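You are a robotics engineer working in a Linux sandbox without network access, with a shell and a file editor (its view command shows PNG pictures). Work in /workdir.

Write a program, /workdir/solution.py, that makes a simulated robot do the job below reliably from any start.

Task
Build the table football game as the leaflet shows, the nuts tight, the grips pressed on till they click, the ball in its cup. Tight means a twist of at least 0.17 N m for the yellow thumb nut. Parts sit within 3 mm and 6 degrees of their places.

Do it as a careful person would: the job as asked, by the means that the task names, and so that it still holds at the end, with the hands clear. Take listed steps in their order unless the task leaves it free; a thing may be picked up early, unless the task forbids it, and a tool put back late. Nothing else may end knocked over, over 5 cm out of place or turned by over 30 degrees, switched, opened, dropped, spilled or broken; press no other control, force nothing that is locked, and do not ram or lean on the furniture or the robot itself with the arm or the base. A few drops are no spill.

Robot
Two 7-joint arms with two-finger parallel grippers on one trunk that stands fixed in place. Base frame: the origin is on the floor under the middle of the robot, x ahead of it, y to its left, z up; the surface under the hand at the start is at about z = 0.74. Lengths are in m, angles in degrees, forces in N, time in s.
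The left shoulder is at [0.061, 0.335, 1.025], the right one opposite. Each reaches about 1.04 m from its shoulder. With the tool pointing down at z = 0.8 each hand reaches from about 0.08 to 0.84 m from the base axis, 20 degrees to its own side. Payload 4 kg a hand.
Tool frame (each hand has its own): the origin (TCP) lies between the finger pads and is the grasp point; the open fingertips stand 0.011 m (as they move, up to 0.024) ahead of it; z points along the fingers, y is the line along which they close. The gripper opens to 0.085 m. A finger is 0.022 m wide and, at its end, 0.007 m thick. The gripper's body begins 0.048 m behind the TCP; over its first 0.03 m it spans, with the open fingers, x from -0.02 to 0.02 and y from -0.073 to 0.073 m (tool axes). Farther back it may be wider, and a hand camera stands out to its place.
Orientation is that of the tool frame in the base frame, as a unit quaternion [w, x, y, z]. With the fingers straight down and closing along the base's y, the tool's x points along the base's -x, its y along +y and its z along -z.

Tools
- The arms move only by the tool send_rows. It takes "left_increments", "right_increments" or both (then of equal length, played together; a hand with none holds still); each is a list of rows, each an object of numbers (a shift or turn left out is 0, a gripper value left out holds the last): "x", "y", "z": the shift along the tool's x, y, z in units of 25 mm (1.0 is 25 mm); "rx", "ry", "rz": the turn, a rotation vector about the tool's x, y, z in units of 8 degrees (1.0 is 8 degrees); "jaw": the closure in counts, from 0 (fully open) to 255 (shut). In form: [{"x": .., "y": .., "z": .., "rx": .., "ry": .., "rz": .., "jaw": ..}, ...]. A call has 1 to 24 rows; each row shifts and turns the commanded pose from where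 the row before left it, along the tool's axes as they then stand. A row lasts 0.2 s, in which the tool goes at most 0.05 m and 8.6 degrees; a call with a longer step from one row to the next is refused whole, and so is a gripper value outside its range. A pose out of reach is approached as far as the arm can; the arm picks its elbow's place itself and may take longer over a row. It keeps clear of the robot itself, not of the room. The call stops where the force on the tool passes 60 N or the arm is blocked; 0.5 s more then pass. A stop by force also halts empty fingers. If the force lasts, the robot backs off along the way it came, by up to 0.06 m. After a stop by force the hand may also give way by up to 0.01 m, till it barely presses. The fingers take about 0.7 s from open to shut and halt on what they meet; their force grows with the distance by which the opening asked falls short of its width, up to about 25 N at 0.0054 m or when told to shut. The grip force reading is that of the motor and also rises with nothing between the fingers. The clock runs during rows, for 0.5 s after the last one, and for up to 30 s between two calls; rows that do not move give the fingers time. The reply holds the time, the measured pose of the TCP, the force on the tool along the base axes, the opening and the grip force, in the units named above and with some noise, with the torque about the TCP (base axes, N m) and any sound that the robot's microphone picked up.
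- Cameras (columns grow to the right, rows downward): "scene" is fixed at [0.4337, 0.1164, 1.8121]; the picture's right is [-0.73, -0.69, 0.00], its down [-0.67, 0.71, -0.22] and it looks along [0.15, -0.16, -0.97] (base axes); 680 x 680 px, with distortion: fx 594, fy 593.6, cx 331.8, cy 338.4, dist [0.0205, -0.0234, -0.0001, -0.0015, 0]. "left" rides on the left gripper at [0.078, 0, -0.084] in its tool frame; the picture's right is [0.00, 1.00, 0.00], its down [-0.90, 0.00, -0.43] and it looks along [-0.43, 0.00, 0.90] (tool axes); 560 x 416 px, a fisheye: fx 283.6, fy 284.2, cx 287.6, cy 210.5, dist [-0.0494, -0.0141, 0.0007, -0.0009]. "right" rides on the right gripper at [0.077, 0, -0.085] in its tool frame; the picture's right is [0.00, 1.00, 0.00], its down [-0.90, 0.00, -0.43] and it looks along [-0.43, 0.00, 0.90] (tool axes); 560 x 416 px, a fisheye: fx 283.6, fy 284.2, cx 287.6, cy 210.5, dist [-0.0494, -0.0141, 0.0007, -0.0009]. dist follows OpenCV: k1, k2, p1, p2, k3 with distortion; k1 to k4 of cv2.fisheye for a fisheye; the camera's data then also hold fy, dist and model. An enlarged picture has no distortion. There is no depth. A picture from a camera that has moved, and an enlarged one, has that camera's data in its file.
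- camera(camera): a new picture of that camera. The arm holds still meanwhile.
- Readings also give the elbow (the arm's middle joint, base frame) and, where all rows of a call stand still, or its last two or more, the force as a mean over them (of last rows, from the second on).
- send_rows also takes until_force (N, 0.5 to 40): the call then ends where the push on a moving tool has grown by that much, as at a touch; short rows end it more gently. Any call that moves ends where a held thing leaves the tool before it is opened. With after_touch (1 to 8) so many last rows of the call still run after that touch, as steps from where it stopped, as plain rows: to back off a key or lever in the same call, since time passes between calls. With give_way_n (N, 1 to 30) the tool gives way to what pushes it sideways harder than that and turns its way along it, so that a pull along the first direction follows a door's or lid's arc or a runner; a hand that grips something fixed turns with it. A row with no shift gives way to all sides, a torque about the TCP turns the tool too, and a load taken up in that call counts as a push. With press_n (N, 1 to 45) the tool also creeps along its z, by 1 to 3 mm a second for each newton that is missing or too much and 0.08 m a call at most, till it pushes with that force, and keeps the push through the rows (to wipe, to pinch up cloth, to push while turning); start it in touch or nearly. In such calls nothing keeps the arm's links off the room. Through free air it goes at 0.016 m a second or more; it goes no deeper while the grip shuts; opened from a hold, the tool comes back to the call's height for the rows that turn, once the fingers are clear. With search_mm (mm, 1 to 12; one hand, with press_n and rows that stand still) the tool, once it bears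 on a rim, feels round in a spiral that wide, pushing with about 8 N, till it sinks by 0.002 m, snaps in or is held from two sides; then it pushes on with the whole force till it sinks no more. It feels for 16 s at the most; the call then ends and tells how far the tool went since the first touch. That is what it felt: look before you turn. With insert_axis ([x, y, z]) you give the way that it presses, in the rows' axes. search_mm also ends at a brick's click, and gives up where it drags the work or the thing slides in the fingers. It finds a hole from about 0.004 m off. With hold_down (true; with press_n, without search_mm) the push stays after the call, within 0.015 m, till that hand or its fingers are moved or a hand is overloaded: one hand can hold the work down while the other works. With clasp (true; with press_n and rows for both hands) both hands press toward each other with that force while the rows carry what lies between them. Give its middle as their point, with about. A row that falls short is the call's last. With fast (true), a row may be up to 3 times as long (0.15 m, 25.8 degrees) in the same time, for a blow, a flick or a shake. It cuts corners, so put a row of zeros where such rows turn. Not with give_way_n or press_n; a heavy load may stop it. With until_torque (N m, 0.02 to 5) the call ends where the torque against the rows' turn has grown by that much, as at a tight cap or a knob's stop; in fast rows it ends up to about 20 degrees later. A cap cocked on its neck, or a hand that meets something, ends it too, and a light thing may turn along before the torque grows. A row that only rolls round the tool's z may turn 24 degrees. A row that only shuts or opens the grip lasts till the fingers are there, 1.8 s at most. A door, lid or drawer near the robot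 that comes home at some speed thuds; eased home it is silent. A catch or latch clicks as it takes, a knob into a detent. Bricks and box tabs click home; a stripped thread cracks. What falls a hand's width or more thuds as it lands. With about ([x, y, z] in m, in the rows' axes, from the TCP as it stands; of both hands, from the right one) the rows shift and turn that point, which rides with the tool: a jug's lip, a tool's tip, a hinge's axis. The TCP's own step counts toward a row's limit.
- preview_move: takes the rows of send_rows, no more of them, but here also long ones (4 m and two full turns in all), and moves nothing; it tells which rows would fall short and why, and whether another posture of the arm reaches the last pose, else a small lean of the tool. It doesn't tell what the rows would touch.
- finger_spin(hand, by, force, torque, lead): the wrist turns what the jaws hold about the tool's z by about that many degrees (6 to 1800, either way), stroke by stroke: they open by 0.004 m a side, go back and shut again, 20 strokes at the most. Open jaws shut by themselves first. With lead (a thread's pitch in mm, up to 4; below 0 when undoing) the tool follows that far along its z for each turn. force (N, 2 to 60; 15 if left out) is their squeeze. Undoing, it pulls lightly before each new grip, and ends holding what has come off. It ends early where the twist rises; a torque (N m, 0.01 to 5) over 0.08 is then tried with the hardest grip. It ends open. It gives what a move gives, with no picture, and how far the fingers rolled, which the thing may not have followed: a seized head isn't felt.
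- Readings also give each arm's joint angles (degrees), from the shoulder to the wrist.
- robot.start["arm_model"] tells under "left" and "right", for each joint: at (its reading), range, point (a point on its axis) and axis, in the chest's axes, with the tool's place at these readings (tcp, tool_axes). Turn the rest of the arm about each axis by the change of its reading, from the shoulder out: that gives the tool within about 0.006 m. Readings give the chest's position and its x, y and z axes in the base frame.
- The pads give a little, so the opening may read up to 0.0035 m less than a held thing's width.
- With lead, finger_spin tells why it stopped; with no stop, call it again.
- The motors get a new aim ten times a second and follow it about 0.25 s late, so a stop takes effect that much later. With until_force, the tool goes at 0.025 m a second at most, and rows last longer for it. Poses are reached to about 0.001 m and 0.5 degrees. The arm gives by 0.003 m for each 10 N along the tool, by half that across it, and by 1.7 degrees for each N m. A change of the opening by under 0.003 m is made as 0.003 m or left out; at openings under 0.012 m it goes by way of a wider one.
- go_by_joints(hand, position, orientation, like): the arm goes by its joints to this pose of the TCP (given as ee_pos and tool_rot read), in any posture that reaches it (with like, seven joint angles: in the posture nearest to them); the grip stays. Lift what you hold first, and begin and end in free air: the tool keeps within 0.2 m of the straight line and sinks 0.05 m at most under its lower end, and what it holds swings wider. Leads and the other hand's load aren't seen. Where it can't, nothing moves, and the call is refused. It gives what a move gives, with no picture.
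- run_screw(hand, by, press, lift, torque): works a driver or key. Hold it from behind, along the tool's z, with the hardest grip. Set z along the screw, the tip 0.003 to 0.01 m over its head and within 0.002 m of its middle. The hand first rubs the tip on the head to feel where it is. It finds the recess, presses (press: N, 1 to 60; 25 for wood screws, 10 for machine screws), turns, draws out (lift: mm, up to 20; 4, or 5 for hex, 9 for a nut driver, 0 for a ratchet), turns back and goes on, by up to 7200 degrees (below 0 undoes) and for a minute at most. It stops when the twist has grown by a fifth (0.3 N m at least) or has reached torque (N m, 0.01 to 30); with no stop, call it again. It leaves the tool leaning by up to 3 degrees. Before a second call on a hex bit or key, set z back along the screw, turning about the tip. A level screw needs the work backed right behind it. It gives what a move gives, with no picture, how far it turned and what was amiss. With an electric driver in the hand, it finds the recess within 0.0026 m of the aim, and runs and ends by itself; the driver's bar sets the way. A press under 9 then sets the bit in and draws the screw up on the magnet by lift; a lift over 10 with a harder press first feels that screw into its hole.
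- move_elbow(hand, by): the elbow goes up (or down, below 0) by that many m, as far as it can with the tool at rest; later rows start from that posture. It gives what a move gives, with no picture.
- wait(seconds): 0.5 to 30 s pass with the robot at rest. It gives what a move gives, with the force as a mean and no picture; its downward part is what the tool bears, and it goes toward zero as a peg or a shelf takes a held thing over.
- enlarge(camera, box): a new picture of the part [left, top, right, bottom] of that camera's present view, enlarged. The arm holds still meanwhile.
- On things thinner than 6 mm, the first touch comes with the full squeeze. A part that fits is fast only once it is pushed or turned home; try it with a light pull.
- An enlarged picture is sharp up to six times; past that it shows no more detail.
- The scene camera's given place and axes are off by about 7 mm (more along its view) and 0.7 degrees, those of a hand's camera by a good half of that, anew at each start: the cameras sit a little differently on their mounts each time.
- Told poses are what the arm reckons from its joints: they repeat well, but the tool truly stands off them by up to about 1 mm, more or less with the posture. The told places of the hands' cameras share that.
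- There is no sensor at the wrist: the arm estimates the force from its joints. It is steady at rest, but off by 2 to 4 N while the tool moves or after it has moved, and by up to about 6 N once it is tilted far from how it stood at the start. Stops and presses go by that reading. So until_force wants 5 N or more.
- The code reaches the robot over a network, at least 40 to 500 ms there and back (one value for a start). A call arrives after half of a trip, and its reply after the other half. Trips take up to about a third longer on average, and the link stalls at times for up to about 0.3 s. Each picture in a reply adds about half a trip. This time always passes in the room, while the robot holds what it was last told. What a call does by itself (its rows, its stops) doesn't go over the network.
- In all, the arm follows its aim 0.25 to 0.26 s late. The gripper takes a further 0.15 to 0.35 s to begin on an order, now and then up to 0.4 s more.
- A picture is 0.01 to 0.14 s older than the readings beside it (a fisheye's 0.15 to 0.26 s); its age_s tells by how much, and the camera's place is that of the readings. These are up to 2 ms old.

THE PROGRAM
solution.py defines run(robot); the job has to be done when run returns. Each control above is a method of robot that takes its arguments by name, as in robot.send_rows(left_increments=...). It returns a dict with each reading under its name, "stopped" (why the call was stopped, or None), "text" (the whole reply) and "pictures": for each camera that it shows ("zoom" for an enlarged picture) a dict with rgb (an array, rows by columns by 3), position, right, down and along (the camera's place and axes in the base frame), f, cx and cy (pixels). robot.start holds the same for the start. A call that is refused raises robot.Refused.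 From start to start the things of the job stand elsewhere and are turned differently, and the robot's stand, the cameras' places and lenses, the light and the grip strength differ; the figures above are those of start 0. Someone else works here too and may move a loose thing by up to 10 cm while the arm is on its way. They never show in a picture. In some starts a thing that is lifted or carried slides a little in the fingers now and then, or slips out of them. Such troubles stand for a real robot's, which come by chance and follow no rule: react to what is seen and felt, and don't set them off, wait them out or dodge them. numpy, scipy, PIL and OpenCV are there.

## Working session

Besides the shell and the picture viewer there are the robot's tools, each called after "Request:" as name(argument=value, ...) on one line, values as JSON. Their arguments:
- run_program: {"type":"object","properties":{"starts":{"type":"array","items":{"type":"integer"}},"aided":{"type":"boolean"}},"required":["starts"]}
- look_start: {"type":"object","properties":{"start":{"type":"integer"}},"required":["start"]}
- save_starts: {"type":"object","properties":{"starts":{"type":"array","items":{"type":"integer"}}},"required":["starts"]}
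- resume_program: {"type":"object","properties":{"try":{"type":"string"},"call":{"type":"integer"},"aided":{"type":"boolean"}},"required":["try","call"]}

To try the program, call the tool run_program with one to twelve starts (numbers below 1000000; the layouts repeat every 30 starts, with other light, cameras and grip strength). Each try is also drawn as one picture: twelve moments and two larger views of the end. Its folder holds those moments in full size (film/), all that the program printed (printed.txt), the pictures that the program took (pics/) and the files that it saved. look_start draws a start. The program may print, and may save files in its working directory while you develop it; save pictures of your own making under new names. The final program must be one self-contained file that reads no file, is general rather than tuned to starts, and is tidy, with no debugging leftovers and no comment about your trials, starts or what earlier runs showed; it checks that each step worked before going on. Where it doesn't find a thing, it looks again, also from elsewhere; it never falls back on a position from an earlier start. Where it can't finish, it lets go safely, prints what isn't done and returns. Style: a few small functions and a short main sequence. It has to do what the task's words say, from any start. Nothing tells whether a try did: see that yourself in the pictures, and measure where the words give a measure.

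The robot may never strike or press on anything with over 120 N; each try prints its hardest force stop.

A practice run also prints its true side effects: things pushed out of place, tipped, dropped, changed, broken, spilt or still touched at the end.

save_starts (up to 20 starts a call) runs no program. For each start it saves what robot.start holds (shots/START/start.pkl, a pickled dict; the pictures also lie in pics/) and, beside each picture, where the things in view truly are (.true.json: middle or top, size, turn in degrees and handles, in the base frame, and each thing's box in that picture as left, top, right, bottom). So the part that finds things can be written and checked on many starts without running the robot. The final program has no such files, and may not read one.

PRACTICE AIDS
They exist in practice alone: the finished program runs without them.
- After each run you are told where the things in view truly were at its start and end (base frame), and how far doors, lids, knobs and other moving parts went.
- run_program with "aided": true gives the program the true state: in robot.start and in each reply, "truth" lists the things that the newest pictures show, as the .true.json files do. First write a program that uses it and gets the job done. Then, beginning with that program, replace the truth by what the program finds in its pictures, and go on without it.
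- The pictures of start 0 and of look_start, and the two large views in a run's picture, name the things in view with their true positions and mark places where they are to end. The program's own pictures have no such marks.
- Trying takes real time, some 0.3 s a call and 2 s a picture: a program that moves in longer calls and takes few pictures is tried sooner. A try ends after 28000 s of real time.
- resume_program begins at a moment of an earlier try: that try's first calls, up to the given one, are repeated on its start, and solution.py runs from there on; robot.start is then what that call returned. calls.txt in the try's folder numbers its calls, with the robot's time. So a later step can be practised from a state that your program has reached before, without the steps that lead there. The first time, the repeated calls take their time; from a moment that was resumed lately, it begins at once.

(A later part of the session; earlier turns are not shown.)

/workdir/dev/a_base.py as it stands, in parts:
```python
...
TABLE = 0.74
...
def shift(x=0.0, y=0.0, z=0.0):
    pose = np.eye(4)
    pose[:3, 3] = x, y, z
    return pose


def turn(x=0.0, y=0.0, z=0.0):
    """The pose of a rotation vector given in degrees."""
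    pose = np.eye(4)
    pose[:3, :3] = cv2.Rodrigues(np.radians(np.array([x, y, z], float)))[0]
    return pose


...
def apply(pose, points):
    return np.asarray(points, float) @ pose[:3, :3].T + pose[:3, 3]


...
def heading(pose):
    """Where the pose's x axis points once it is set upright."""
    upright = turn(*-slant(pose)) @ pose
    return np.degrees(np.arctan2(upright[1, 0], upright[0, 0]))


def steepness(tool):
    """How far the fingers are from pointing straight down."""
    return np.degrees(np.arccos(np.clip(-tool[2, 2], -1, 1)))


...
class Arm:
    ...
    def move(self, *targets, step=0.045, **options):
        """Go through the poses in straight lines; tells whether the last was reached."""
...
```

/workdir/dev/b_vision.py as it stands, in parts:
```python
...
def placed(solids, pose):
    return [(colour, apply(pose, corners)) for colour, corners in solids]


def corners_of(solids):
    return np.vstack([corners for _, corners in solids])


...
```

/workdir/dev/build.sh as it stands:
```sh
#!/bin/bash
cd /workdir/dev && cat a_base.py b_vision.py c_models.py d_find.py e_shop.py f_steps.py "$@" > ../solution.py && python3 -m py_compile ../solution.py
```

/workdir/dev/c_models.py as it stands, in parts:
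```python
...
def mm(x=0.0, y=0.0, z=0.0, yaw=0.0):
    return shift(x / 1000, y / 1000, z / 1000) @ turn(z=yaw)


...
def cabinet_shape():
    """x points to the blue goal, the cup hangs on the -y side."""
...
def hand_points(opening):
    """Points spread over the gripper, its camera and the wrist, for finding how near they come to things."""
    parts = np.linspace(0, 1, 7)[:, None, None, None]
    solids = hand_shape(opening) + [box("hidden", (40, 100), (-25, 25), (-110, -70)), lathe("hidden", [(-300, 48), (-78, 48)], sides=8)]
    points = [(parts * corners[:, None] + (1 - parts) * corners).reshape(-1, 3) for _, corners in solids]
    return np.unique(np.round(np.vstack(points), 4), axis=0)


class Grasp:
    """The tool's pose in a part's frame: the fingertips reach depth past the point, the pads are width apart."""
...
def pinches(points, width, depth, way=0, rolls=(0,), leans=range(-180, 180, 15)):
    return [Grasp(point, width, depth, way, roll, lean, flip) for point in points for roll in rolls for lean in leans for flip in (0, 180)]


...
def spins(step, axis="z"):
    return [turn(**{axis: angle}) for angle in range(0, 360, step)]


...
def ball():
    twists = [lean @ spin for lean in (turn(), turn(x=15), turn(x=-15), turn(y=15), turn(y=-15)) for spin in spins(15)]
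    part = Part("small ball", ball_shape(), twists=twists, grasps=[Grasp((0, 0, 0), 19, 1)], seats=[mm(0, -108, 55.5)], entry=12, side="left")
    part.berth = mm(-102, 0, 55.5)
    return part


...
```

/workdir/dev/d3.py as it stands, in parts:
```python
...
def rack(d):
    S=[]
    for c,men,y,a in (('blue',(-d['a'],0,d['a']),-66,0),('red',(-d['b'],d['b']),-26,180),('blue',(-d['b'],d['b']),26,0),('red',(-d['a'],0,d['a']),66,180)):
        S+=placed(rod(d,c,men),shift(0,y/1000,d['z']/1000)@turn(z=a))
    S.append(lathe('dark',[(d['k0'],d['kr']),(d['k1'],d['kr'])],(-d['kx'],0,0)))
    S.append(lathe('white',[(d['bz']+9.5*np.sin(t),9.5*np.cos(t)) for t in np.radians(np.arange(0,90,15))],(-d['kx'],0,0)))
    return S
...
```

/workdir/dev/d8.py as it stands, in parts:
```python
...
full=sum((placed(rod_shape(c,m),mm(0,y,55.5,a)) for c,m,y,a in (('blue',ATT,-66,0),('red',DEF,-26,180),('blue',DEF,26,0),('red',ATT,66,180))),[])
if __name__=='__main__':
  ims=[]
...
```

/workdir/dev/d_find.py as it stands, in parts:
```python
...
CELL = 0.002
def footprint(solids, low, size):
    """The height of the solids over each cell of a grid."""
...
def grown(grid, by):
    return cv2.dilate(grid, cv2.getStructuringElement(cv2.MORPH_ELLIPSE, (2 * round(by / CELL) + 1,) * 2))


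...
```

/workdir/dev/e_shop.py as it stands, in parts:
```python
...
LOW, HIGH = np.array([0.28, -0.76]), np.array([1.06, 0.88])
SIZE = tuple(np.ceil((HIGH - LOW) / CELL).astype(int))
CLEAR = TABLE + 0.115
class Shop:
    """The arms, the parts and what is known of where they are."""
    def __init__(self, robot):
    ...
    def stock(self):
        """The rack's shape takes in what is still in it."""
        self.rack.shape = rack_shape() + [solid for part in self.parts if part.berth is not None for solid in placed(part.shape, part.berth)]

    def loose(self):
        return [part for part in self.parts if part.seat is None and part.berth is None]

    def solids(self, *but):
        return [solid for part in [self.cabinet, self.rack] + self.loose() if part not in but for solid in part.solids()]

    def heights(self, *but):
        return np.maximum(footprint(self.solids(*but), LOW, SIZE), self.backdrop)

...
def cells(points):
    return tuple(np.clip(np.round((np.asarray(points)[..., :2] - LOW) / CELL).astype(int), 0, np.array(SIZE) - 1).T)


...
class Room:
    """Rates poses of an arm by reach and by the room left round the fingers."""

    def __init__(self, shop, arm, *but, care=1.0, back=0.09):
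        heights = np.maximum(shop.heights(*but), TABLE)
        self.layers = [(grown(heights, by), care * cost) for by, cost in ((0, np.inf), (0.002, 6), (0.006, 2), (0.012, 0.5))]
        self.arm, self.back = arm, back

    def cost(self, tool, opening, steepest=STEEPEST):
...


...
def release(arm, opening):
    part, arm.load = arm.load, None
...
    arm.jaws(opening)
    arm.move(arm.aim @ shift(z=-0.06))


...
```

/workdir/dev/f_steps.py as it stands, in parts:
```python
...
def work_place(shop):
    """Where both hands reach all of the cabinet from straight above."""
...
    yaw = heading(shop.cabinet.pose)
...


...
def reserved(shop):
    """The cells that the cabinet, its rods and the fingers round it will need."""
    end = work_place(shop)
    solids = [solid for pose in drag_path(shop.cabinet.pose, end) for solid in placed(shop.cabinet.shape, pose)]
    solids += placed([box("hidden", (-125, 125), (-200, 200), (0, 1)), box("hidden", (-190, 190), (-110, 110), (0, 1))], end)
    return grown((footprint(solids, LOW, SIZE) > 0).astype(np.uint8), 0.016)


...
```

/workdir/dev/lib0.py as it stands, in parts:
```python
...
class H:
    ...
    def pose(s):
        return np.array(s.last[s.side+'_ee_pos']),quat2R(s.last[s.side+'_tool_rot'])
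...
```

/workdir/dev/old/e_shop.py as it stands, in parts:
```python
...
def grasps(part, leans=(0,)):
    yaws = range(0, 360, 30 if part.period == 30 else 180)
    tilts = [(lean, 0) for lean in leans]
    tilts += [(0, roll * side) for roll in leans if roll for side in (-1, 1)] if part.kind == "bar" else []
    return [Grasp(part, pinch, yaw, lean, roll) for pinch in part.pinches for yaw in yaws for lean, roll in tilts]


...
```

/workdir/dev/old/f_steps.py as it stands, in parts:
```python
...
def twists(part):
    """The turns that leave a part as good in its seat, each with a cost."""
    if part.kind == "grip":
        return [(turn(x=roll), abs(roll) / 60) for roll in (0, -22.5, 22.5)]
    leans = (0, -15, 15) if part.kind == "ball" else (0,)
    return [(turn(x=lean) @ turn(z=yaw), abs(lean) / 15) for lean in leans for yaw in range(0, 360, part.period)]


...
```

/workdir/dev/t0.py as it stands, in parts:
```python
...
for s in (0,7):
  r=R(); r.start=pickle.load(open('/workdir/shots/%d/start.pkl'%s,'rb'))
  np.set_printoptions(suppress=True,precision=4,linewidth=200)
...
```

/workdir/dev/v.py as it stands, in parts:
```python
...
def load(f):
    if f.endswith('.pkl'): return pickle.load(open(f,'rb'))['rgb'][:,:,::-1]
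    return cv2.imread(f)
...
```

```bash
    def __init__(self, part, poses, rate):
        poses = [(effort, pose @ twist) for effort, pose in poses for twist in part.twists] or [(np.inf, np.eye(4))]
        table = np.array([[effort + rate(pose @ grasp.tool, grasp) for grasp in part.grasps] for effort, pose in poses])
        self.costs, self.poses = table.min(0), [poses[index][1] for index in table.argmin(0)]

    def to(self, other):
        return (self.costs + other.costs).min()


def spots(shop, part, arm):
    """Places on the bare table within reach and out of the cabinet's way, the roomiest and nearest first."""
    free = shop.top * (shop.heights(part) == 0) * (1 - reserved(shop))
    room = np.minimum(cv2.distanceTransform(free.astype(np.uint8), cv2.DIST_L2, 3) * CELL, 0.04)
    grid = np.moveaxis(np.indices(SIZE), 0, -1) * CELL + LOW
    near = (np.linalg.norm(grid - arm.shoulder[:2], axis=2) < 0.66) * (grid[..., 1] * arm.sign > -0.05) * (np.abs(grid[..., 1]) < 0.58)
    distance, found = np.linalg.norm(grid - part.pose[:2, 3], axis=2), []
    for turned in np.arange(-180, 180, 45):
        yaw = np.degrees(np.arctan2(part.pose[1, 0], part.pose[0, 0])) + turned
        around = cv2.erode(room, stamp(placed(part.shape, part.lies[0]), yaw))
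        score = np.where(near & (around > 0.012), around - 0.04 * distance - 2e-5 * abs(turned), -np.inf)
        cell = np.unravel_index(score.argmax(), SIZE)
        if np.isfinite(score[cell]):
            found.append((score[cell], shift(*grid[cell], TABLE) @ turn(z=yaw)))
    return [spot for _, spot in sorted(found, key=lambda spot: -spot[0])]


def table_stops(shop, part, arm, lies):
    room, places = Room(shop, arm, part), spots(shop, part, arm)
    return [Stop(part, [(0.1 * rank, spot @ lie)], lambda tool, grasp: room.cost(tool, wide(grasp)))
            for lie in lies for rank, spot in enumerate(places)]


def route(shop, part, ends):
    """The first leg of the easiest way to one of the stops that ends(arm) gives, with rests on the table if need be.

    Gives the arm, the grasp, the part's poses at both ends of the leg, and whether that is all of the way.
    """
    for arm in sorted(shop.arms.values(), key=lambda arm: arm.side != part.side):
        room, goals = Room(shop, arm, part), ends(arm)
        start = Stop(part, [(0, part.pose)], lambda tool, grasp: room.cost(tool, wide(grasp)))
        for lies in ((), part.lies[:1], part.lies) if start.costs.min() < np.inf else ():
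            stops = goals + (table_stops(shop, part, arm, lies) if lies else [])
            onward = [0 if stop in goals else np.inf for stop in stops]
            for _ in range(2):
                onward = [min([own] + [5 + stop.to(other) + rest for other, rest in zip(stops, onward)]) for stop, own in zip(stops, onward)]
            cost, stop = min(((start.to(stop) + rest, stop) for stop, rest in zip(stops, onward)), key=lambda way: way[0], default=(np.inf, None))
            if cost < np.inf:
                best = (start.costs + stop.costs).argmin()
                log("route", part.name, arm.side, cost, part.grasps[best].width, start.poses[best] @ part.grasps[best].tool, stop.poses[best] @ part.grasps[best].tool, stop in goals)
                return arm, part.grasps[best], start.poses[best], stop.poses[best], stop in goals
    part.lose()
    raise Trouble(f"no way is found to move the {part.name}")


# ---------------------------------------------------------------- picking and putting

def inspect(shop, arm, part):
    """Look closely at where the part lies, again from elsewhere while it is in doubt."""
    views = []
    for needed in (0.4, 0.25, 0.8 * NEEDED.get(part.kind, 0.15)):
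        if views:
            sidestep(arm, len(views))
        views.append(look(arm, part.solids()))
        results = settle(part, views, [part.pose], shop.solids(part), search=0.005)
        quality, pose = results[0]
        log("inspect", part.name, quality, results[1][0], pose, gap(part.pose, pose) if pose is not None else None)
        if quality > needed:
            part.pose = pose
            return
    if shop.rack.pose is not None and gap(shop.rack.pose, part.pose)[0] < 0.12:
        shop.rack.lose()
    part.lose()
    raise Trouble(f"the {part.name} isn't where it was")


def sight_load(arm, around=(), leans=(0,)):
    """How well the load is seen in the fingers, and how far it has slid there, as a pose in the tool frame."""
    shape = placed(arm.load.shape, arm.held)
    view = look(arm, placed(shape, arm.pose), 35)
    slides = [inv(arm.pose) @ fit([view], shape, arm.pose @ turn(y=lean), [4, 0.3, 0.5, 0.1, 3, 0.1], around, 0.005)[0] for lean in leans]
    results = [(view.agreement(placed(shape, arm.pose @ slide), around) - 0.1, slide) for slide in slides]
    log("hold", arm.load.name, view.agreement(placed(shape, arm.pose), around), results[0][0] + 0.1, slides[0][:3, 3] * 1000, rotvec(slides[0]), true_hold(arm))
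    return max(results + [(view.agreement(placed(shape, arm.pose), around), np.eye(4))], key=lambda result: result[0])


def inspect_hold(arm):
    """Allow for where the load sits between the fingers; a load that has slid far is no use."""
    if arm.load.kind == "ball":
        return
    quality, slide = sight_load(arm)
    if quality < 0.3:
        sidestep(arm)
        quality, slide = sight_load(arm)
    distance, angle = gap(arm.held, slide @ arm.held)
    if quality < 0.25 or distance > 0.007 or angle > 4:
        raise Trouble(f"the {arm.load.name} has slid in the fingers")
    arm.held = slide @ arm.held


def grab(arm, part, grasp):
    """Go down over the part and shut the fingers on it."""
    tool = part.pose @ grasp.tool @ shift(z=-0.004 * (part.kind == "ball"))
    arm.check(arm.move(tool @ shift(z=-0.09), tool @ shift(z=-0.06)), f"no way to the {part.name}")
    part.lose()
    arm.check(arm.move(tool, until_force=8), f"no way down to the {part.name}")
    arm.trim(tool)
    if part.kind == "ball":
        arm.jaws(23)
        arm.move(arm.aim @ shift(z=0.008), step=0.001, until_force=5)
        show(arm, "rim")
    arm.jaws(0)
    log("grasp", part.name, arm.opening, grasp.width)
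    if not -4.5 < 1000 * arm.opening - grasp.width < 2:
        raise Trouble(f"the fingers missed the {part.name}")
    held, centred = inv(arm.pose) @ part.last, inv(grasp.tool)
    arm.load, arm.held, arm.source = part, shift(held[0, 3] - centred[0, 3], 0, held[2, 3] - centred[2, 3]) @ centred, part.last


def pick(shop, arm, part, grasp, planned):
    """Lift the part; tells False, with nothing touched, if from close by it turns out to lie otherwise."""
    shop.use(arm.side).jaws(wide(grasp))
    travel(arm, planned @ grasp.tool @ shift(z=-0.09))
    part.pose = planned
    inspect(shop, arm, part)
    if part.kind in ("nut", "ball"):
        part.pose = shift(*(part.pose @ grasp.tool - planned @ grasp.tool)[:3, 3] * 0 + (apply(part.pose, MIDDLE[part.kind]) - apply(planned, MIDDLE[part.kind]))) @ planned
    if gap(planned, part.pose)[1] > 20:
        return False
    grab(arm, part, grasp)
    arm.check(arm.move(shift(z=0.06) @ arm.aim), f"the {part.name} isn't lifted")
    inspect_hold(arm)
    return True


def release(arm, opening):
    part, arm.load = arm.load, None
    part.last = arm.pose @ arm.held
    arm.jaws(opening)
    arm.move(arm.aim @ shift(z=-0.06))


def set_down(arm, pose):
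    travel(arm, shift(z=0.06) @ pose @ inv(arm.held))
    arm.move(shift(z=-0.006) @ pose @ inv(arm.held), until_force=6)
    show(arm, "set down")
    release(arm, min(85, 1000 * arm.opening + (5 if arm.load.kind == "ball" else 14)))


def fetch(shop, part, ends):
    """Take the part in a grasp that suits one of the ends; gives the arm and the pose that it is bound for."""
    for _ in range(6):
        arm, grasp, start, end, last = route(shop, part, ends)
        if pick(shop, arm, part, grasp, start):
            if last:
                return arm, end
            set_down(arm, end)
            part.pose = end
    part.lose()
    raise Trouble(f"the {part.name} can't be taken")
E
python3 - <<'E'
f='/workdir/dev/e_shop.py';s=open(f).read()
a=s.index('    if part.kind in ("nut", "ball"):\n        part.pose = shift(');b=s.index('    if gap(planned, part.pose)[1] > 20')
s=s[:a]+s[b:]
s=s.replace('''        results = settle(part, views, [part.pose], shop.solids(part), search=0.005)
''','''        results = settle(part, views, [part.pose], shop.solids(part), ROUND if upright_round(part) else FLAT, 0.005, 1 if upright_round(part) else None)
''').replace('''def inspect(shop, arm, part):''','''def upright_round(part):
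    return part.kind == "ball" or part.kind == "nut" and abs(part.pose[2, 2]) > 0.95


def inspect(shop, arm, part):''')
open(f,'w').write(s)
f='/workdir/dev/d_find.py';s=open(f).read()
s=s.replace('FLAT, LOOSE = [6, 6, 0.01, 0.01, 0.01, 8], [6, 6, 8, 12, 12, 8]','FLAT, ROUND, LOOSE = [6, 6, 0.01, 0.01, 0.01, 8], [6, 6, 0.01, 0.01, 0.01, 0.01], [6, 6, 8, 12, 12, 8]')
open(f,'w').write(s)
f='/workdir/dev/a_base.py';s=open(f).read()
a=s.index('    def swing(self');b=s.index('    def trim(')
s=s[:a]+'''    def swing(self, target):
        """Go by the joints, into the usual posture; tells whether the robot did."""
        x, y, z, w = Rotation.from_matrix(target[:3, :3]).as_quat()
        try:
            self.take(self.robot.go_by_joints(hand=self.side, position=target[:3, 3].tolist(),
                                              orientation=[w, x, y, z], like=self.posture(target, 0, 0).tolist()))
        except self.robot.Refused:
            return False
        self.aim = self.pose if self.reply["stopped"] else target
        return not self.reply["stopped"]

'''+s[b:]
open(f,'w').write(s)
E
cat > f_steps.py <<'E'


# ---------------------------------------------------------------- making room

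def work_place(shop):
    """Where both hands reach all of the cabinet from straight above."""
    edge = LOW[0] + CELL * shop.top[:, cells([0.5, -0.06])[1]].argmax()
    yaw = heading(shop.cabinet.pose)
    return shift(max(0.51, edge + 0.078), -0.058, TABLE) @ turn(z=yaw + wrap(90 - yaw, 180))


def drag_path(start, end):
    """Poses of the cabinet on its way; it turns only once it has left its neighbours."""
    spin = wrap(heading(end) - heading(start))
    return [shift(*start[:3, 3] * (1 - part) + end[:3, 3] * part) @ turn(z=heading(start) + spin * max(0, part - 0.15) / 0.85)
            for part in np.linspace(0, 1, 14)]


def reserved(shop):
    """The cells that the cabinet, its rods and the fingers round it will need."""
    end = work_place(shop)
    solids = [solid for pose in drag_path(shop.cabinet.pose, end) for solid in placed(shop.cabinet.shape, pose)]
    solids += placed([box("hidden", (-125, 125), (-200, 200), (0, 1)), box("hidden", (-190, 190), (-110, 110), (0, 1))], end)
    return grown((footprint(solids, LOW, SIZE) > 0).astype(np.uint8), 0.016)


def clear_way(shop):
    keep_out = reserved(shop) * (footprint(shop.cabinet.solids(), LOW, SIZE) == 0)
    for part in sorted(shop.loose(), key=lambda part: -corners_of(part.shape)[:, 2].max()):
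        if (keep_out * footprint(part.solids(), LOW, SIZE)).any():
            arm, pose = fetch(shop, part, lambda arm: table_stops(shop, part, arm, part.lies[:1]))
            set_down(arm, pose)
            part.pose = pose


def sight_cabinet(shop, view):
    cabinet, bare = shop.cabinet, cabinet_shape()
    before = cabinet.pose
    for search in (0.009, 0.003):
        around = shop.solids(cabinet) + cabinet.solids()[len(bare):]
        cabinet.pose, share, _ = fit([view], bare, cabinet.pose, [5, 5, 0.2, 0.01, 0.01, 2], around, search)
    log("cabinet", share, cabinet.pose, (inv(before) @ cabinet.pose)[:3, 3] * 1000, rotvec(inv(before) @ cabinet.pose)[2])
    if share < 0.3:
        cabinet.lose()
        raise Trouble("the cabinet isn't where it was")


def drag(shop):
    """Pull the cabinet to the work place by the wall that leads the way."""
    cabinet = shop.cabinet
    path = drag_path(cabinet.pose, work_place(shop))
    way = (path[-1] - path[0])[:2, 3] / gap(path[0], path[-1])[0]
    grasps = pinches([(x, y, 52) for x in (-65, 65) for y in (-86, 86)], 12, 14, leans=(0,))
    grasps += pinches([(x, y, 52) for x in (-146, 146) for y in (-52, 52)], 12, 14, 90, leans=(0,))
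    options = []
    for arm in shop.arms.values():
        room = Room(shop, arm, cabinet)
        for grasp in grasps:
            levers = [(pose @ grasp.tool - pose)[:2, 3] for pose in path]
            astray = np.mean([np.linalg.norm(lever / np.linalg.norm(lever) - way) for lever in levers])
            options.append((sum(room.cost(pose @ grasp.tool, 30) for pose in path[::6]) / 3 + 3 * astray, arm, grasp))
    cost, arm, grasp = min(options, key=lambda option: option[0])
    log("drag", cost, arm.side, grasp.tool, path[0], path[-1])
    if cost == np.inf:
        raise Trouble("the cabinet is out of reach")
    shop.use(arm.side).jaws(28)
    travel(arm, cabinet.pose @ grasp.tool @ shift(z=-0.09))
    sight_cabinet(shop, look(arm))
    cabinet.lose()
    arm.check(arm.move(cabinet.last @ grasp.tool, until_force=8), "no way down to the cabinet's wall")
    arm.jaws(0)
    if not 0.008 < arm.opening < 0.016:
        raise Trouble("the fingers missed the cabinet's wall")
    arm.move(*[pose @ grasp.tool for pose in path], step=0.008, until_force=30)
    cabinet.last = arm.pose @ inv(grasp.tool)
    arm.jaws(28)
    arm.move(arm.aim @ shift(z=-0.06))
    recover(shop, cabinet)


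def make_room(shop):
    """Bring the cabinet to the work place, unless it is there, and fit the cameras to it anew."""
    drags = 0
    for near, square in ((0.02, 8), (0.01, 4), (0.012, 5)):
        distance, angle = gap(shop.cabinet.pose, work_place(shop))
        if distance < near and angle < square:
            break
        clear_way(shop)
        drag(shop)
        drags += 1
    for side in shop.arms if drags else ():
        calibrate(shop, shop.use(side), [], shop.cabinet.pose[:3, 3] + 0.17 * UP)


# ---------------------------------------------------------------- mounting

def free_seats(shop, part):
    taken = [other.seat for other in shop.parts if other.seat is not None and other.kind == part.kind]
    return [seat for seat in part.seats if not any(np.allclose(seat, other) for other in taken)]


def seating(shop, part, arm):
    """The stop at the part's free seats; a rod that lies on its side may go in askew, to be righted there."""
    room = Room(shop, arm, part, care=0.15, back=max(0.06, part.entry + 0.025))
    steepest = {"nut": 1, "rod": 35}.get(part.kind, 22)
    slants = [(0, np.eye(4))] + [(10, turn(x=roll)) for roll in (-60, 60) if part.kind == "rod"]
    poses = [(effort, shop.cabinet.pose @ seat @ slanted) for seat in free_seats(shop, part) for effort, slanted in slants]

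    def rate(tool, grasp):
        inward = (shop.cabinet.pose - tool)[:2, 3]
        cost = room.cost(tool, grasp.width + 4, steepest) + 0.3 * (1 - tool[:2, 0] @ inward / (np.linalg.norm(inward) + 0.03))
        if part.kind == "grip" and cost < np.inf:
            outward = -np.sign(inward @ shop.cabinet.pose[:2, 1]) * shop.cabinet.pose[:3, 1]
            cost += room.cost(shift(*0.045 * outward) @ tool, grasp.width + 4)
        return cost + (grasp.width == 42)
    return [Stop(part, poses, rate)]


def bring(shop, part):
    """See where the cabinet stands and take the part; gives the arm and the pose in the cabinet that it is bound for."""
    arm = shop.use(part.side)
    travel(arm, overhead(arm, downward([*shop.cabinet.pose[:2, 3], TABLE + 0.19], 20 * shop.variation())))
    sight_cabinet(shop, look(arm))
    arm, pose = fetch(shop, part, lambda arm: seating(shop, part, arm))
    return arm, inv(shop.cabinet.pose) @ pose


def aim_at(shop, arm, place, height):
    """From over a place in the cabinet, look at the load and at the cabinet."""
    travel(arm, shift(z=height) @ shop.cabinet.pose @ place @ inv(arm.held))
    view = look(arm)
    view.blind += masked(placed(arm.load.shape, arm.pose @ arm.held))
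    inspect_hold(arm)
    sight_cabinet(shop, view)


def sink(arm, tool, slack):
    """Go down till the load bears; where it does too soon, press harder and then feel for the way in."""
    for force in (6, 10, None):
        if force:
            arm.move(shift(z=tool[2, 3] - 0.004 - arm.aim[2, 3]) @ arm.aim, step=0.002, until_force=force)
        else:
            arm.send([{}] * 4, press_n=10, search_mm=3, insert_axis=(-arm.pose[2, :3]).tolist())
            arm.aim = arm.pose
        show(arm, f"down {force}")
        log("short by", 1000 * (arm.pose[:3, 3] - tool[:3, 3]))
        if arm.pose[2, 3] - tool[2, 3] < slack:
            return True
    return False


def lower(shop, arm, place, proud=0.0):
    """Set the load down into a place, or so far proud of it."""
    part = arm.load
    for _ in range(2):
        aim_at(shop, arm, place, part.entry + 0.025)
        tool = shop.cabinet.pose @ place @ inv(arm.held)
        above = shift(z=part.entry + 0.004) @ tool
        arm.check(arm.move(above, until_force=7), f"no way down with the {part.name}")
        arm.trim(above)
        if sink(arm, shift(z=proud) @ tool, 0.007 if part.kind == "ball" else 0.0025):
            if part.kind in ("rod", "rail", "bar") and gap(np.eye(4), sight_load(arm, shop.solids(), (0, -6, 6))[1])[1] > 3:
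                raise Trouble(f"the {part.name} sits askew")
            return
        arm.move(shift(z=part.entry + 0.01) @ arm.aim)
    raise Trouble(f"the {part.name} doesn't go in")


def take_seat(shop, part, pose):
    """Count the part as mounted if this pose is at one of its seats."""
    for seat in free_seats(shop, part):
        misses = [gap(shop.cabinet.pose @ seat @ twist, pose) for twist in part.twists]
        if any(distance < 0.003 and (angle < 5 or part.kind == "ball") for distance, angle in misses):
            part.seat, part.pose = seat, None
            shop.cabinet.shape = shop.cabinet.shape + placed(part.shape, seat)
            return True
    return False


def leave(shop, arm, place):
    """Let go of the load and see that it sits in its seat."""
    part = arm.load
    release(arm, 1000 * arm.opening + (4 if part.kind == "ball" else 9))
    sight_cabinet(shop, look(arm))
    pose, around = shop.cabinet.pose @ place, shop.solids()
    if part.kind not in ("nut", "grip"):
        view = look(arm, placed(part.shape, pose))
        pose = fit([view], part.shape, pose, [3, 3, 0.5, 5 if part.kind == "rod" else 1, 1, 2], around, 0.004)[0]
        solids = placed(part.shape, pose)
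        quality = likeness([view], solids, around) if part.kind == "ball" else view.agreement(solids, around)
        log("seated", part.name, quality, (inv(shop.cabinet.pose @ place) @ pose)[:3, 3] * 1000, rotvec(inv(shop.cabinet.pose @ place) @ pose))
        if quality < 0.3:
            raise Trouble(f"the {part.name} isn't seen in its seat")
    if not take_seat(shop, part, pose):
        raise Trouble(f"the {part.name} doesn't sit right")


def fasten(shop, arm, place):
    """Let go of a load that has been felt or heard to be fast in its place."""
    part = arm.load
    take_seat(shop, part, shop.cabinet.pose @ place)
    release(arm, 1000 * arm.opening + 9)


def mount(shop, part):
    if not take_seat(shop, part, part.pose):
        arm, place = bring(shop, part)
        lower(shop, arm, place)
        leave(shop, arm, place)


def spin(arm, by, **options):
    """Turn the load till it is tight or off, or has gone round by about so much; gives how far it went."""
    rolled = 0
    while abs(rolled) < abs(by):
        arm.take(arm.robot.finger_spin(hand=arm.side, by=np.sign(by) * 1800, lead=np.sign(by) * PITCH, **options))
        arm.aim, rolled = arm.pose, rolled + max(abs(arm.reply["fingers rolled"]), 30)
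        show(arm, "spin")
        if arm.reply["stopped"]:
            break
    return rolled


PITCH, SNUG = 1.0, 0.3


def screw_nut(shop, part):
    arm, place = bring(shop, part)
    lower(shop, arm, place, 0.006)
    rolled = spin(arm, 3000, torque=SNUG)
    tight = "torque asked" in (arm.reply["stopped"] or "")
    log("rolled", rolled, tight)
    if tight and rolled > 1800:
        return fasten(shop, arm, place)
    spin(arm, -rolled - 720)
    arm.jaws(0)
    raise Trouble("the thumb nut doesn't run down its stud")


def back_rod(shop, arm, rod):
    """Set the hand's shut fingers behind the rod's plain end; gives the poses on its way back."""
    room, home = Room(shop, arm, shop.cabinet), shop.cabinet.pose @ rod.seat
    stops = [grasp.tool for grasp in pinches([(-123, 0, 0)], 0, 10, rolls=(-35, -25, 25, 35), leans=(0,))]
    stop = min((stop for stop in stops if (home @ stop)[1, 2] * arm.sign < 0), key=lambda stop: room.cost(home @ mm(x=-20) @ stop, 0))
    behind = home @ mm(x=-20) @ stop
    log("back", room.cost(behind, 0), behind)
    arm.jaws(0)
    travel(arm, shift(z=0.05) @ behind)
    arm.check(arm.move(behind, home @ stop, until_force=8), f"no way to the end of the {rod.name}")
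    arm.trim(home @ stop)
    show(arm, "rod backed")
    return behind, shift(z=0.05) @ behind


def squeeze(arm, other, axis):
    """Push both hands toward each other, a little at a time, until the grip clicks."""
    aims = arm.aim, other.aim
    for hand, way in [(arm, -0.003), (other, 0.003)] * 8:
        if clicked(arm, other):
            break
        hand.push(way * axis)
        log("squeeze", hand.side, hand.pose, hand.force)
        if hand.reply["stopped"] or abs(hand.force @ axis) > 32:
            break
    for part in (0.3, 0.5, 1):
        for hand, aim in zip((arm, other), aims):
            hand.push(part * (aim[:3, 3] - hand.aim[:3, 3]))


def clicked(*arms):
    return any(sound in arm.sounds for arm in arms for sound in ("snap", "click"))


def press_grip(shop, part):
    arm, place = bring(shop, part)
    other = next(hand for hand in shop.arms.values() if hand is not arm)
    rod = min((rod for rod in shop.parts if rod.kind == "rod"), key=lambda rod: abs(rod.seat[0, 3] - place[0, 3]))
    for miss in (0, 0.0015, -0.0015):
        aim_at(shop, arm, place @ mm(x=45), 0.04)
        clear, near, home = (shift(z=miss * (out > 0)) @ shop.cabinet.pose @ place @ mm(x=out) @ inv(arm.held) for out in (45, 27, 0))
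        arm.check(arm.move(clear, near, until_force=8), f"no way to the tip of the {rod.name}")
        arm.trim(near)
        away, axis = back_rod(shop, other, rod), (shop.cabinet.pose @ place)[:3, 0]
        arm.sounds = other.sounds = ""
        arm.move(shift(*-0.026 * axis) @ arm.aim, step=0.002, until_force=7)
        show(arm, "slid on")
        log("out by", (inv(shop.cabinet.pose @ place) @ arm.pose @ arm.held)[:3, 3] * 1000)
        if gap(arm.pose, home)[0] < 0.008:
            squeeze(arm, other, axis)
        if clicked(arm, other):
            arm.trim(home)
            fasten(shop, arm, place)
            return other.move(*away)
        arm.move(near, clear, step=0.004, until_force=15)
        other.move(*away)
        park(other)
        arm.move(shift(z=0.07) @ arm.aim)
    raise Trouble(f"the {part.name} doesn't click")


# ---------------------------------------------------------------- the job

def let_go(shop):
    """Leave both hands empty and clear; a load goes back to where it was taken from."""
    for arm in shop.arms.values():
        if arm.load is None:
            arm.jaws(1000 * arm.opening + 10)
        if arm.aim[2, 3] < CLEAR + 0.03:
            arm.move(shift(z=0.06) @ arm.aim)
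    for arm in shop.arms.values():
        if arm.load is not None:
            set_down(shop.use(arm.side), arm.source)


def prepare(shop, part):
    """Find what is lost, have the cabinet at the work place, and count the part out of the rack if it is in it."""
    if shop.top is None:
        survey(shop)
        save(shop, "survey")
    for thing in [shop.cabinet, shop.rack] + shop.loose():
        if thing.pose is None:
            recover(shop, thing)
    make_room(shop)
    if part.berth is not None:
        part.pose, part.berth = shop.rack.pose @ part.berth, None
        shop.stock()


def persist(shop, part):
    """Mount a part; after a mishap, let go, look for what is lost and begin again."""
    job = {"nut": screw_nut, "grip": press_grip}.get(part.kind, mount)
    for attempt in range(8):
        try:
            if attempt:
                let_go(shop)
            if part.seat is None:
                prepare(shop, part)
                job(shop, part)
            return True
        except (Trouble, shop.robot.Refused) as trouble:
            print(f"{part.name}: {trouble}")
            log("TROUBLE", trouble)
            strict(trouble)
            shop.retries += 1
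    return False
E
python3 - <<'E'
f='/workdir/dev/f_steps.py';s=open(f).read()
s=s.replace('''    if part.kind not in ("nut", "grip"):
        view = look(arm, placed(part.shape, pose))
        pose = fit([view], part.shape, pose, [3, 3, 0.5, 5 if part.kind == "rod" else 1, 1, 2], around, 0.004)[0]
        solids = placed(part.shape, pose)
        quality = likeness([view], solids, around) if part.kind == "ball" else view.agreement(solids, around)
        log("seated", part.name, quality, (inv(shop.cabinet.pose @ place) @ pose)[:3, 3] * 1000, rotvec(inv(shop.cabinet.pose @ place) @ pose))
        if quality < 0.3:
            raise Trouble(f"the {part.name} isn't seen in its seat")
    if not take_seat(shop, part, pose):
''','''    view = look(arm, placed(part.shape, pose))
    pose = fit([view], part.shape, pose, [3, 3, 0.5, 5 if part.kind == "rod" else 1, 1, 2], around, 0.004)[0]
    solids = placed(part.shape, pose)
    quality = likeness([view], solids, around) if part.kind == "ball" else view.agreement(solids, around)
    log("seated", part.name, quality, (inv(shop.cabinet.pose @ place) @ pose)[:3, 3] * 1000, rotvec(inv(shop.cabinet.pose @ place) @ pose))
    if quality < 0.3 or not take_seat(shop, part, pose):
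''').replace('''    sight_cabinet(shop, look(arm))
    pose, around =''','''    view = look(arm)
    view.blind += masked(placed(part.shape, part.last))
    sight_cabinet(shop, view)
    pose, around =''').replace("doesn't sit right","isn't seen to sit right")
open(f,'w').write(s)
f='/workdir/dev/dbg.py';s=open(f).read()
s=s.replace("def show(a, tag=''):\n","def show(a, tag='', cond=True):\n    if not cond: return\n")
s=s.replace("def look(arm, box=WIDE):\n    v = _look(arm, box)","def look(arm, at=None, margin=25):\n    v = _look(arm, at, margin)")
a=s.index('def save(');b=s.index('_fit = fit')
s=s[:a]+'''def save(shop, name):
    ps = [shop.cabinet, shop.rack] + shop.parts
    d = dict(start=_T['start'], n=_T['n'], top=shop.top, backdrop=shop.backdrop.astype('f2'), retries=shop.retries,
             parts=[(p.pose, p.seat, p.last, p.berth) for p in ps],
             arms={s: {k: v for k, v in a.__dict__.items() if k not in ('robot', 'reply', 'load', 'lens')} for s, a in shop.arms.items()})
    pickle.dump(d, open('state_%s.pkl' % name, 'wb')); log('STATE', name)
def restore(robot, path):
    d = pickle.load(open('/workdir/runs/' + path, 'rb'))
    spy = Spy(robot, d['n']); spy.start = _T['start'] = d['start']
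    shop = Shop(spy)
    shop.top, shop.backdrop, shop.retries = d['top'], d['backdrop'].astype('f4'), d['retries']
    for p, q in zip([shop.cabinet, shop.rack] + shop.parts, d['parts']):
        p.pose, p.seat, p.last, p.berth = q
        if p.seat is not None: shop.cabinet.shape = shop.cabinet.shape + placed(p.shape, p.seat)
    shop.stock()
    for s, a in shop.arms.items(): a.__dict__.update(d['arms'][s])
    return shop
'''+s[b:]
s=s.replace("+ ('other way' not in str(t))","+ 1").replace("if len(views) <= 2:","if len(views) == 1 or _T.get('all'):")
open(f,'w').write(s)
E
cat > x4.py <<'E'
MAXT=5
def run(robot):
    shop=Shop(Spy(robot))
    for i,p in enumerate(shop.parts):
        if not persist(shop,p): return
        save(shop,str(i))
    for a in shop.arms.values(): park(a)
    log('DONE')
E
./build.sh dbg.py x4.py && echo ok
```

```text
ok
```

```bash
cd /workdir/dev; python3 - <<'E'
f='/workdir/dev/f_steps.py';s=open(f).read()
s=s.replace('''    keep_out = reserved(shop) * (footprint(shop.cabinet.solids(), LOW, SIZE) == 0)
''','''    keep_out = reserved(shop)
''').replace('''        if (keep_out * footprint(part.solids(), LOW, SIZE)).any():''','''        if corners_of(part.solids())[:, 2].min() < TABLE + 0.005 and (keep_out * footprint(part.solids(), LOW, SIZE)).any():''')
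s=s.replace('''        if arm.aim[2, 3] < CLEAR + 0.03:
            arm.move(shift(z=0.06) @ arm.aim)
''','''        if arm.aim[2, 3] < CLEAR + 0.03 and not arm.move(shift(z=0.06) @ arm.aim, until_force=12) and arm.load:
            release(arm, 1000 * arm.opening + 9)
''')
open(f,'w').write(s)
E
./build.sh dbg.py x4.py; ls ../shots/18 ../shots/18/pics; python3 -c "
import json,glob
t=json.load(open(glob.glob('/workdir/shots/18/pics/*scene.true.json')[0]))
t=t['things'] if isinstance(t,dict) else t
for x in t: print({k:v for k,v in x.items() if k not in('box','handles')})
"; grep -l "centre" d*.py e*.py
```

```text
../shots/18:
pics
start.pkl

../shots/18/pics:
000_left.json
000_left.png
000_left.true.json
000_right.json
000_right.png
000_right.true.json
000_scene.json
000_scene.png
000_scene.true.json
{'name': 'football cabinet', 'centre': [0.706, 0.074, 0.784], 'size': [0.362, 0.214, 0.088], 'yaw': -180.0, 'tilt': 0, 'foot_top_z': [0.74, 0.828]}
{'name': 'red defence rod', 'centre': [0.664, 0.334, 0.783], 'size': [0.011, 0.06, 0.247], 'yaw': -90.0, 'tilt': 90, 'foot_top_z': [0.753, 0.812]}
{'name': 'blue attack rod', 'centre': [0.686, 0.294, 0.783], 'size': [0.011, 0.06, 0.247], 'yaw': 90.0, 'tilt': 90, 'foot_top_z': [0.753, 0.812]}
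{'name': 'red attack rod', 'centre': [0.664, 0.426, 0.783], 'size': [0.011, 0.06, 0.247], 'yaw': -90.0, 'tilt': 90, 'foot_top_z': [0.753, 0.812]}
{'name': 'blue defence rod', 'centre': [0.686, 0.386, 0.783], 'size': [0.011, 0.06, 0.247], 'yaw': 90.0, 'tilt': 90, 'foot_top_z': [0.753, 0.812]}
{'name': 'red goal', 'centre': [0.837, -0.235, 0.766], 'size': [0.042, 0.074, 0.052], 'yaw': 1.0, 'tilt': 0, 'foot_top_z': [0.74, 0.792]}
{'name': 'red score bar', 'centre': [0.61, -0.185, 0.757], 'size': [0.014, 0.118, 0.035], 'yaw': -31.0, 'tilt': 0, 'foot_top_z': [0.74, 0.775]}
{'name': 'top rail', 'centre': [0.486, 0.051, 0.746], 'size': [0.304, 0.014, 0.012], 'yaw': -84.0, 'tilt': 0, 'foot_top_z': [0.74, 0.752]}
{'name': 'blue goal', 'centre': [0.671, -0.473, 0.766], 'size': [0.042, 0.074, 0.052], 'yaw': 138.0, 'tilt': 0, 'foot_top_z': [0.74, 0.792]}
{'name': 'blue score bar', 'centre': [0.49, -0.186, 0.757], 'size': [0.014, 0.118, 0.035], 'yaw': 7.0, 'tilt': 0, 'foot_top_z': [0.74, 0.775]}
{'name': 'top rail', 'centre': [0.437, 0.034, 0.746], 'size': [0.304, 0.014, 0.012], 'yaw': 90.0, 'tilt': 0, 'foot_top_z': [0.74, 0.752]}
{'name': 'small ball', 'centre': [0.573, 0.36, 0.795], 'size': [0.019, 0.019, 0.019], 'yaw': -90.0, 'tilt': 0, 'foot_top_z': [0.786, 0.805]}
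{'name': 'red rod grip', 'centre': [0.725, -0.272, 0.749], 'size': [0.02, 0.02, 0.05], 'yaw': -85.0, 'tilt': 90, 'foot_top_z': [0.736, 0.762]}
{'name': 'blue rod grip', 'centre': [0.638, -0.329, 0.749], 'size': [0.02, 0.02, 0.05], 'yaw': 127.0, 'tilt': 90, 'foot_top_z': [0.736, 0.762]}
{'name': 'red rod grip', 'centre': [0.566, -0.318, 0.749], 'size': [0.02, 0.02, 0.05], 'yaw': -66.0, 'tilt': 90, 'foot_top_z': [0.736, 0.762]}
{'name': 'blue rod grip', 'centre': [0.464, -0.302, 0.749], 'size': [0.02, 0.02, 0.05], 'yaw': 93.0, 'tilt': 90, 'foot_top_z': [0.736, 0.762]}
dbg.py
e_shop.py
```

```bash
cd /workdir/dev; cat > sim.py <<'E'
# offline planner check: sim.py layouts...
import pickle,glob,sys,json,time
for f in 'a_base b_vision c_models d_find e_shop f_steps'.split(): exec(open('/workdir/dev/'+f+'.py').read())
log=show=save=strict=lambda *a:None
class R: pass
def make(s):
    r=R(); r.start=pickle.load(open('/workdir/shots/%d/start.pkl'%s,'rb'));shop=Shop(r)
    T=[]
    for f in glob.glob('/workdir/shots/%d/pics/*.true.json'%s):
        t=json.load(open(f));t=t['things'] if isinstance(t,dict) else t
        T+=[x for x in t if not any(x['name']==y['name'] and np.allclose(x['centre'],y['centre'],atol=.003) for y in T)]
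    edge=0.45 if s in(6,12,16) else 0.40
    g=np.moveaxis(np.indices(SIZE),0,-1)*CELL+LOW;shop.top=((g[...,0]>edge)&(np.abs(g[...,1])<.7)).astype('u1')
    for x in T:
        n=x['name'];P=shift(*x['centre'][:2],TABLE)
        if 'cabinet' in n: shop.cabinet.pose=P@turn(z=x['yaw'])@mm(y=15)
        elif 'ball' in n: shop.rack.pose=P@mm(102)
        else:
            p=next((p for p in shop.loose() if p.pose is None and p.name==n.replace('rod grip','grip')),None)
            if p: p.pose=P@turn(z=x['yaw']+{'bar':90,'grip':-90}.get(p.kind,0))@p.lies[0]
    rng=np.random.default_rng(s)
    if shop.rack.pose is None: shop.rack.pose=shift(.68,.37,TABLE)
    for p in shop.loose():
        while p.pose is None:
            P=shift(rng.uniform(edge+.04,edge+.44),rng.uniform(-.5,-.15),TABLE)@turn(z=rng.uniform(0,360))@p.lies[0]
            if not (grown(shop.heights(),.025)*footprint(placed(p.shape,P),LOW,SIZE)).any(): p.pose=P
    return shop
def go(shop,p,ends):
    out=''
    for _ in range(4):
        arm,g,a,b,last=route(shop,p,ends)
        out+='%s%d/%d%s'%('' if arm.side==p.side else '!',round(steepness(a@g.tool)),round(steepness(b@g.tool)),'w%d'%g.width if p.kind=='goal' else '')+('' if last else '>')
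        p.pose=b
        if last: return out
if __name__=='__main__':
  for s in map(int,sys.argv[1:]):
    t=time.time();shop=make(s);o=[]
    try:
        ko=reserved(shop)
        for p in sorted(shop.loose(), key=lambda part: -corners_of(part.shape)[:, 2].max()):
            if (ko*footprint(p.solids(),LOW,SIZE)).any(): o.append('clr:'+p.kind+go(shop,p,lambda arm: table_stops(shop,p,arm,p.lies[:1])))
        shop.cabinet.pose=shift(.009,-.004 if s%2 else .004)@work_place(shop)@turn(z=3 if s%4<2 else -3);o.append('| y%d'%heading(shop.cabinet.pose))
        for p in shop.parts:
            if p.berth is not None: p.pose,p.berth=shop.rack.pose@p.berth,None;shop.stock()
            o.append(p.kind+go(shop,p,lambda arm: seating(shop,p,arm)))
            assert take_seat(shop,p,p.pose)
            if p.kind=='grip':
                rod=min((r for r in shop.parts if r.kind=='rod'),key=lambda r:abs(r.seat[0,3]-p.seat[0,3]));arm=shop.arms['left']
                room,home=Room(shop,arm,shop.cabinet),shop.cabinet.pose@rod.seat
                c=min(room.cost(home@mm(x=-20)@g.tool,0) for g in pinches([(-123,0,0)],0,10,rolls=(-35,-25,25,35),leans=(0,)) if (home@g.tool)[1,2]<0);o.append('b%.1f'%c)
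    except Trouble as e: o.append('FAIL '+str(e))
    print(s,'%ds'%(time.time()-t),' '.join(x for x in o if not(x.endswith('0/0') and x[-4].isalpha()) and not x.endswith('goal0/0w61') and not x in('b0.8','b0.9')),flush=True)
E
(python3 sim.py 0 6 9 12 &  python3 sim.py 13 16 17 23; wait)
```

```text
13 34s clr:goal0/0w42 | y93 nut15/15>0/0 grip15/15 FAIL no way is found to move the small ball
0 41s | y-87 goal30/30w74>0/0w61 nut15/15>0/0 nut15/15>0/0 grip15/15 grip15/15 FAIL no way is found to move the small ballTraceback (most recent call last):
  File "/workdir/dev/sim.py", line 37, in <module>
    t=time.time();shop=make(s);o=[]
                       ~~~~^^^
  File "/workdir/dev/sim.py", line 7, in make
    r=R(); r.start=pickle.load(open('/workdir/shots/%d/start.pkl'%s,'rb'));shop=Shop(r)
                                                                                ~~~~^^^
  File "<string>", line 17, in __init__
  File "<string>", line 218, in kit
TypeError: 'Part' object is not callable
Traceback (most recent call last):
  File "/workdir/dev/sim.py", line 37, in <module>
    t=time.time();shop=make(s);o=[]
                       ~~~~^^^
  File "/workdir/dev/sim.py", line 7, in make
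    r=R(); r.start=pickle.load(open('/workdir/shots/%d/start.pkl'%s,'rb'));shop=Shop(r)
                                                                                ~~~~^^^
  File "<string>", line 17, in __init__
  File "<string>", line 218, in kit
TypeError: 'Part' object is not callable
```

```bash
cd /workdir/dev; sed -i -E 's/^def (goal|rod|rail|nut|grip|score_bar|ball)\(/def \1_part(/; /^    return \(\[goal/,$ s/\b(goal|rod|rail|nut|grip|score_bar|ball)\(/\1_part(/g' c_models.py; tail -4 c_models.py; cat > t2.py <<'E'
from sim import *
shop=make(0);shop.cabinet.pose=work_place(shop)
for p in shop.parts[:-1]: p.berth=None;p.seat=p.seats[0];p.pose=None
shop.stock();p=shop.parts[-1];p.pose,p.berth=shop.rack.pose@p.berth,None;shop.stock()
arm=shop.arms['left'];room=Room(shop,arm,p);g=p.grasps[0]
for pose,o in((p.pose,33),(shop.cabinet.pose@p.seats[0],23)):
  for tw in p.twists[:24:6]:
    t=pose@tw@g.tool;P=apply(t,hand_points(o));d=room.layers[0][0][cells(P)]-P[:,2];i=d.argmax()
    print(room.cost(t,o),d.max(),hand_points(o)[i],P[i]-pose[:3,3])
E
python3 t2.py
```

```text
def kit():
    """The game's parts in the order in which the leaflet mounts them."""
    return ([goal_part(colour) for colour in ENDS] + [rod_part(*row) for row in RODS] + [rail_part(), rail_part()] + [nut_part() for _ in range(4)]
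            + [grip_part(colour) for colour in ENDS for _ in range(2)] + [score_bar_part(colour) for colour in ENDS] + [ball_part()])
2.000473271201612 -0.039465275691152324 [ 0.02   -0.0185 -0.0188] [0.02       0.0185     0.04196525]
inf 0.0025347243088477134 [-0.0085  0.0165  0.0232] [ 1.65000000e-02 -8.50000000e-03 -3.47462434e-05]
3.2276234521690994 -0.039465275691152324 [-0.02   -0.0185 -0.0188] [ 0.02       -0.0185      0.04196525]
inf 0.0025347243088477134 [-0.0085 -0.0235  0.0232] [ 2.35000000e-02  8.50000000e-03 -3.47462434e-05]
inf 0.009334766270517658 [-0.0085 -0.0185  0.024 ] [ 0.0185      0.0085     -0.00083475]
2.030954029758462 -0.0006652241927391778 [-0.0085 -0.0127  0.024 ] [-0.0085      0.0127     -0.00083475]
inf 0.009334766270517658 [-0.0085  0.0162  0.024 ] [ 0.0162     -0.0085     -0.00083475]
2.370576511633053 -0.0006652241927391778 [-0.0057 -0.0127  0.024 ] [ 0.0057     -0.0127     -0.00083475]
```

```bash
cd /workdir/dev; python3 - <<'E'
def sub(f,a,b):
    s=open(f).read(); assert s.count(a)>=1,(f,a,s.count(a)); open(f,'w').write(s.replace(a,b))
sub('e_shop.py','''    def __init__(self, shop, arm, *but, care=1.0, back=0.09):
        heights = np.maximum(shop.heights(*but), TABLE)
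''','''    def __init__(self, arm, heights, care=1.0, back=0.09):
        heights = np.maximum(heights, TABLE)
''')
sub('e_shop.py','Room(shop, arm, part)','Room(arm, shop.heights(part))')
sub('f_steps.py','Room(shop, arm, cabinet)','Room(arm, shop.heights(cabinet))')
sub('f_steps.py','Room(shop, arm, shop.cabinet)','Room(arm, shop.heights(shop.cabinet))')
sub('sim.py','Room(shop,arm,shop.cabinet)','Room(arm,shop.heights(shop.cabinet))')
sub('f_steps.py','''    room = Room(shop, arm, part, care=0.15, back=max(0.06, part.entry + 0.025))
''','''    bare = footprint(placed(cabinet_shape(), shop.cabinet.pose) + shop.rack.solids(), LOW, SIZE)
    room = Room(arm, bare, care=0.15, back=max(0.06, part.entry + 0.025))
''')
sub('c_models.py','''    twists = [lean @ spin for lean in (turn(), turn(x=15), turn(x=-15), turn(y=15), turn(y=-15)) for spin in spins(15)]
''','')
sub('c_models.py','twists=twists, grasps=[Grasp((0, 0, 0), 19, 1)]','twists=spins(10), grasps=[Grasp((0, 0, 0), 19, 1)]')
E
(python3 sim.py $(seq 0 14) > s1.txt &  python3 sim.py $(seq 15 29) > s2.txt; wait); cat s1.txt s2.txt
```

```text
0 31s | y-87 goal30/30w74>0/0w61 nut15/15>0/0 nut15/15>0/0 grip15/15 grip15/15
1 46s | y-87 goal30/30w74>0/0w61 nut15/15>0/0 grip15/15 grip15/15
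2 30s | y-93 nut15/15>0/0 grip15/15
3 35s | y-93 nut15/15>0/0 nut15/15>0/0
4 33s clr:rail30/30 clr:grip15/15 | y-87 goal15/15w42 nut15/15>0/0 nut15/15>0/0 grip15/15
5 27s clr:goal0/0w42 | y-87 goal15/15w42 nut15/15>0/0 nut15/15>0/0 grip15/15 grip15/15
6 30s clr:goal0/0w42 | y-93 nut15/15>0/0 nut15/15>0/0 grip15/15
7 33s | y-93 grip15/15
8 21s clr:goal0/0w74 | y-87 goal30/30w74>0/0w61 grip15/15 bar15/15
9 33s clr:goal0/0w42 | y93 nut15/15>0/0 nut15/15>0/0 grip15/15
10 29s | y-93 nut15/15>0/0 nut15/15>0/0 grip15/15
11 23s clr:goal0/0w42 clr:bar15/15 | y-93 goal15/15w42
12 29s clr:goal0/0w42 | y-87 goal15/15w42 nut15/15>0/0 grip15/15
13 27s clr:goal0/0w42 | y93 nut15/15>0/0 grip15/15
14 34s clr:goal0/0w42 | y-93 nut15/15>0/0 nut15/15>0/0 grip15/15
15 40s | y-93 nut15/15>0/0 nut15/15>0/0
16 38s | y-87 goal30/30w42>0/0w61 nut15/15>0/0 grip15/15 grip15/15
17 31s clr:goal0/0w42 | y93 nut15/15>0/0 grip15/15 grip15/15 bar21/21
18 37s | y87 goal15/15w74>0/0w61 nut15/15>0/0
19 25s | y-93 goal30/30w42>0/0w61 nut15/15>0/0
20 29s clr:rail!0/0 | y-87 goal30/30w74>0/0w61 rail!0/0 grip15/15 grip15/15
21 32s | y93 goal15/15w42 nut15/15>0/0 grip15/15
22 20s | y-93 goal15/15w42 grip15/15
23 42s | y-93 goal30/30w74>0/0w61 nut15/15>0/0 nut15/15>0/0 nut15/15>0/0
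24 40s clr:rail30/30 | y93 goal15/15w74>0/0w61 nut15/15>0/0 grip15/15>0/0 grip15/15
25 23s | y-87 goal30/30w42>0/0w61 grip15/15
26 35s | y-93 goal0/0w42 nut15/15>0/0 grip15/15 grip15/15
27 32s clr:goal0/0w42 | y-93 nut15/15>0/0 nut15/15>0/0
28 31s clr:nut15/15 clr:grip15/15 | y-87 nut15/15>0/0 grip15/15
29 27s | y-87 nut15/15>0/0 grip15/15
```

```bash
cd /workdir/dev; ./build.sh dbg.py x4.py
```

```text
(no output)
```

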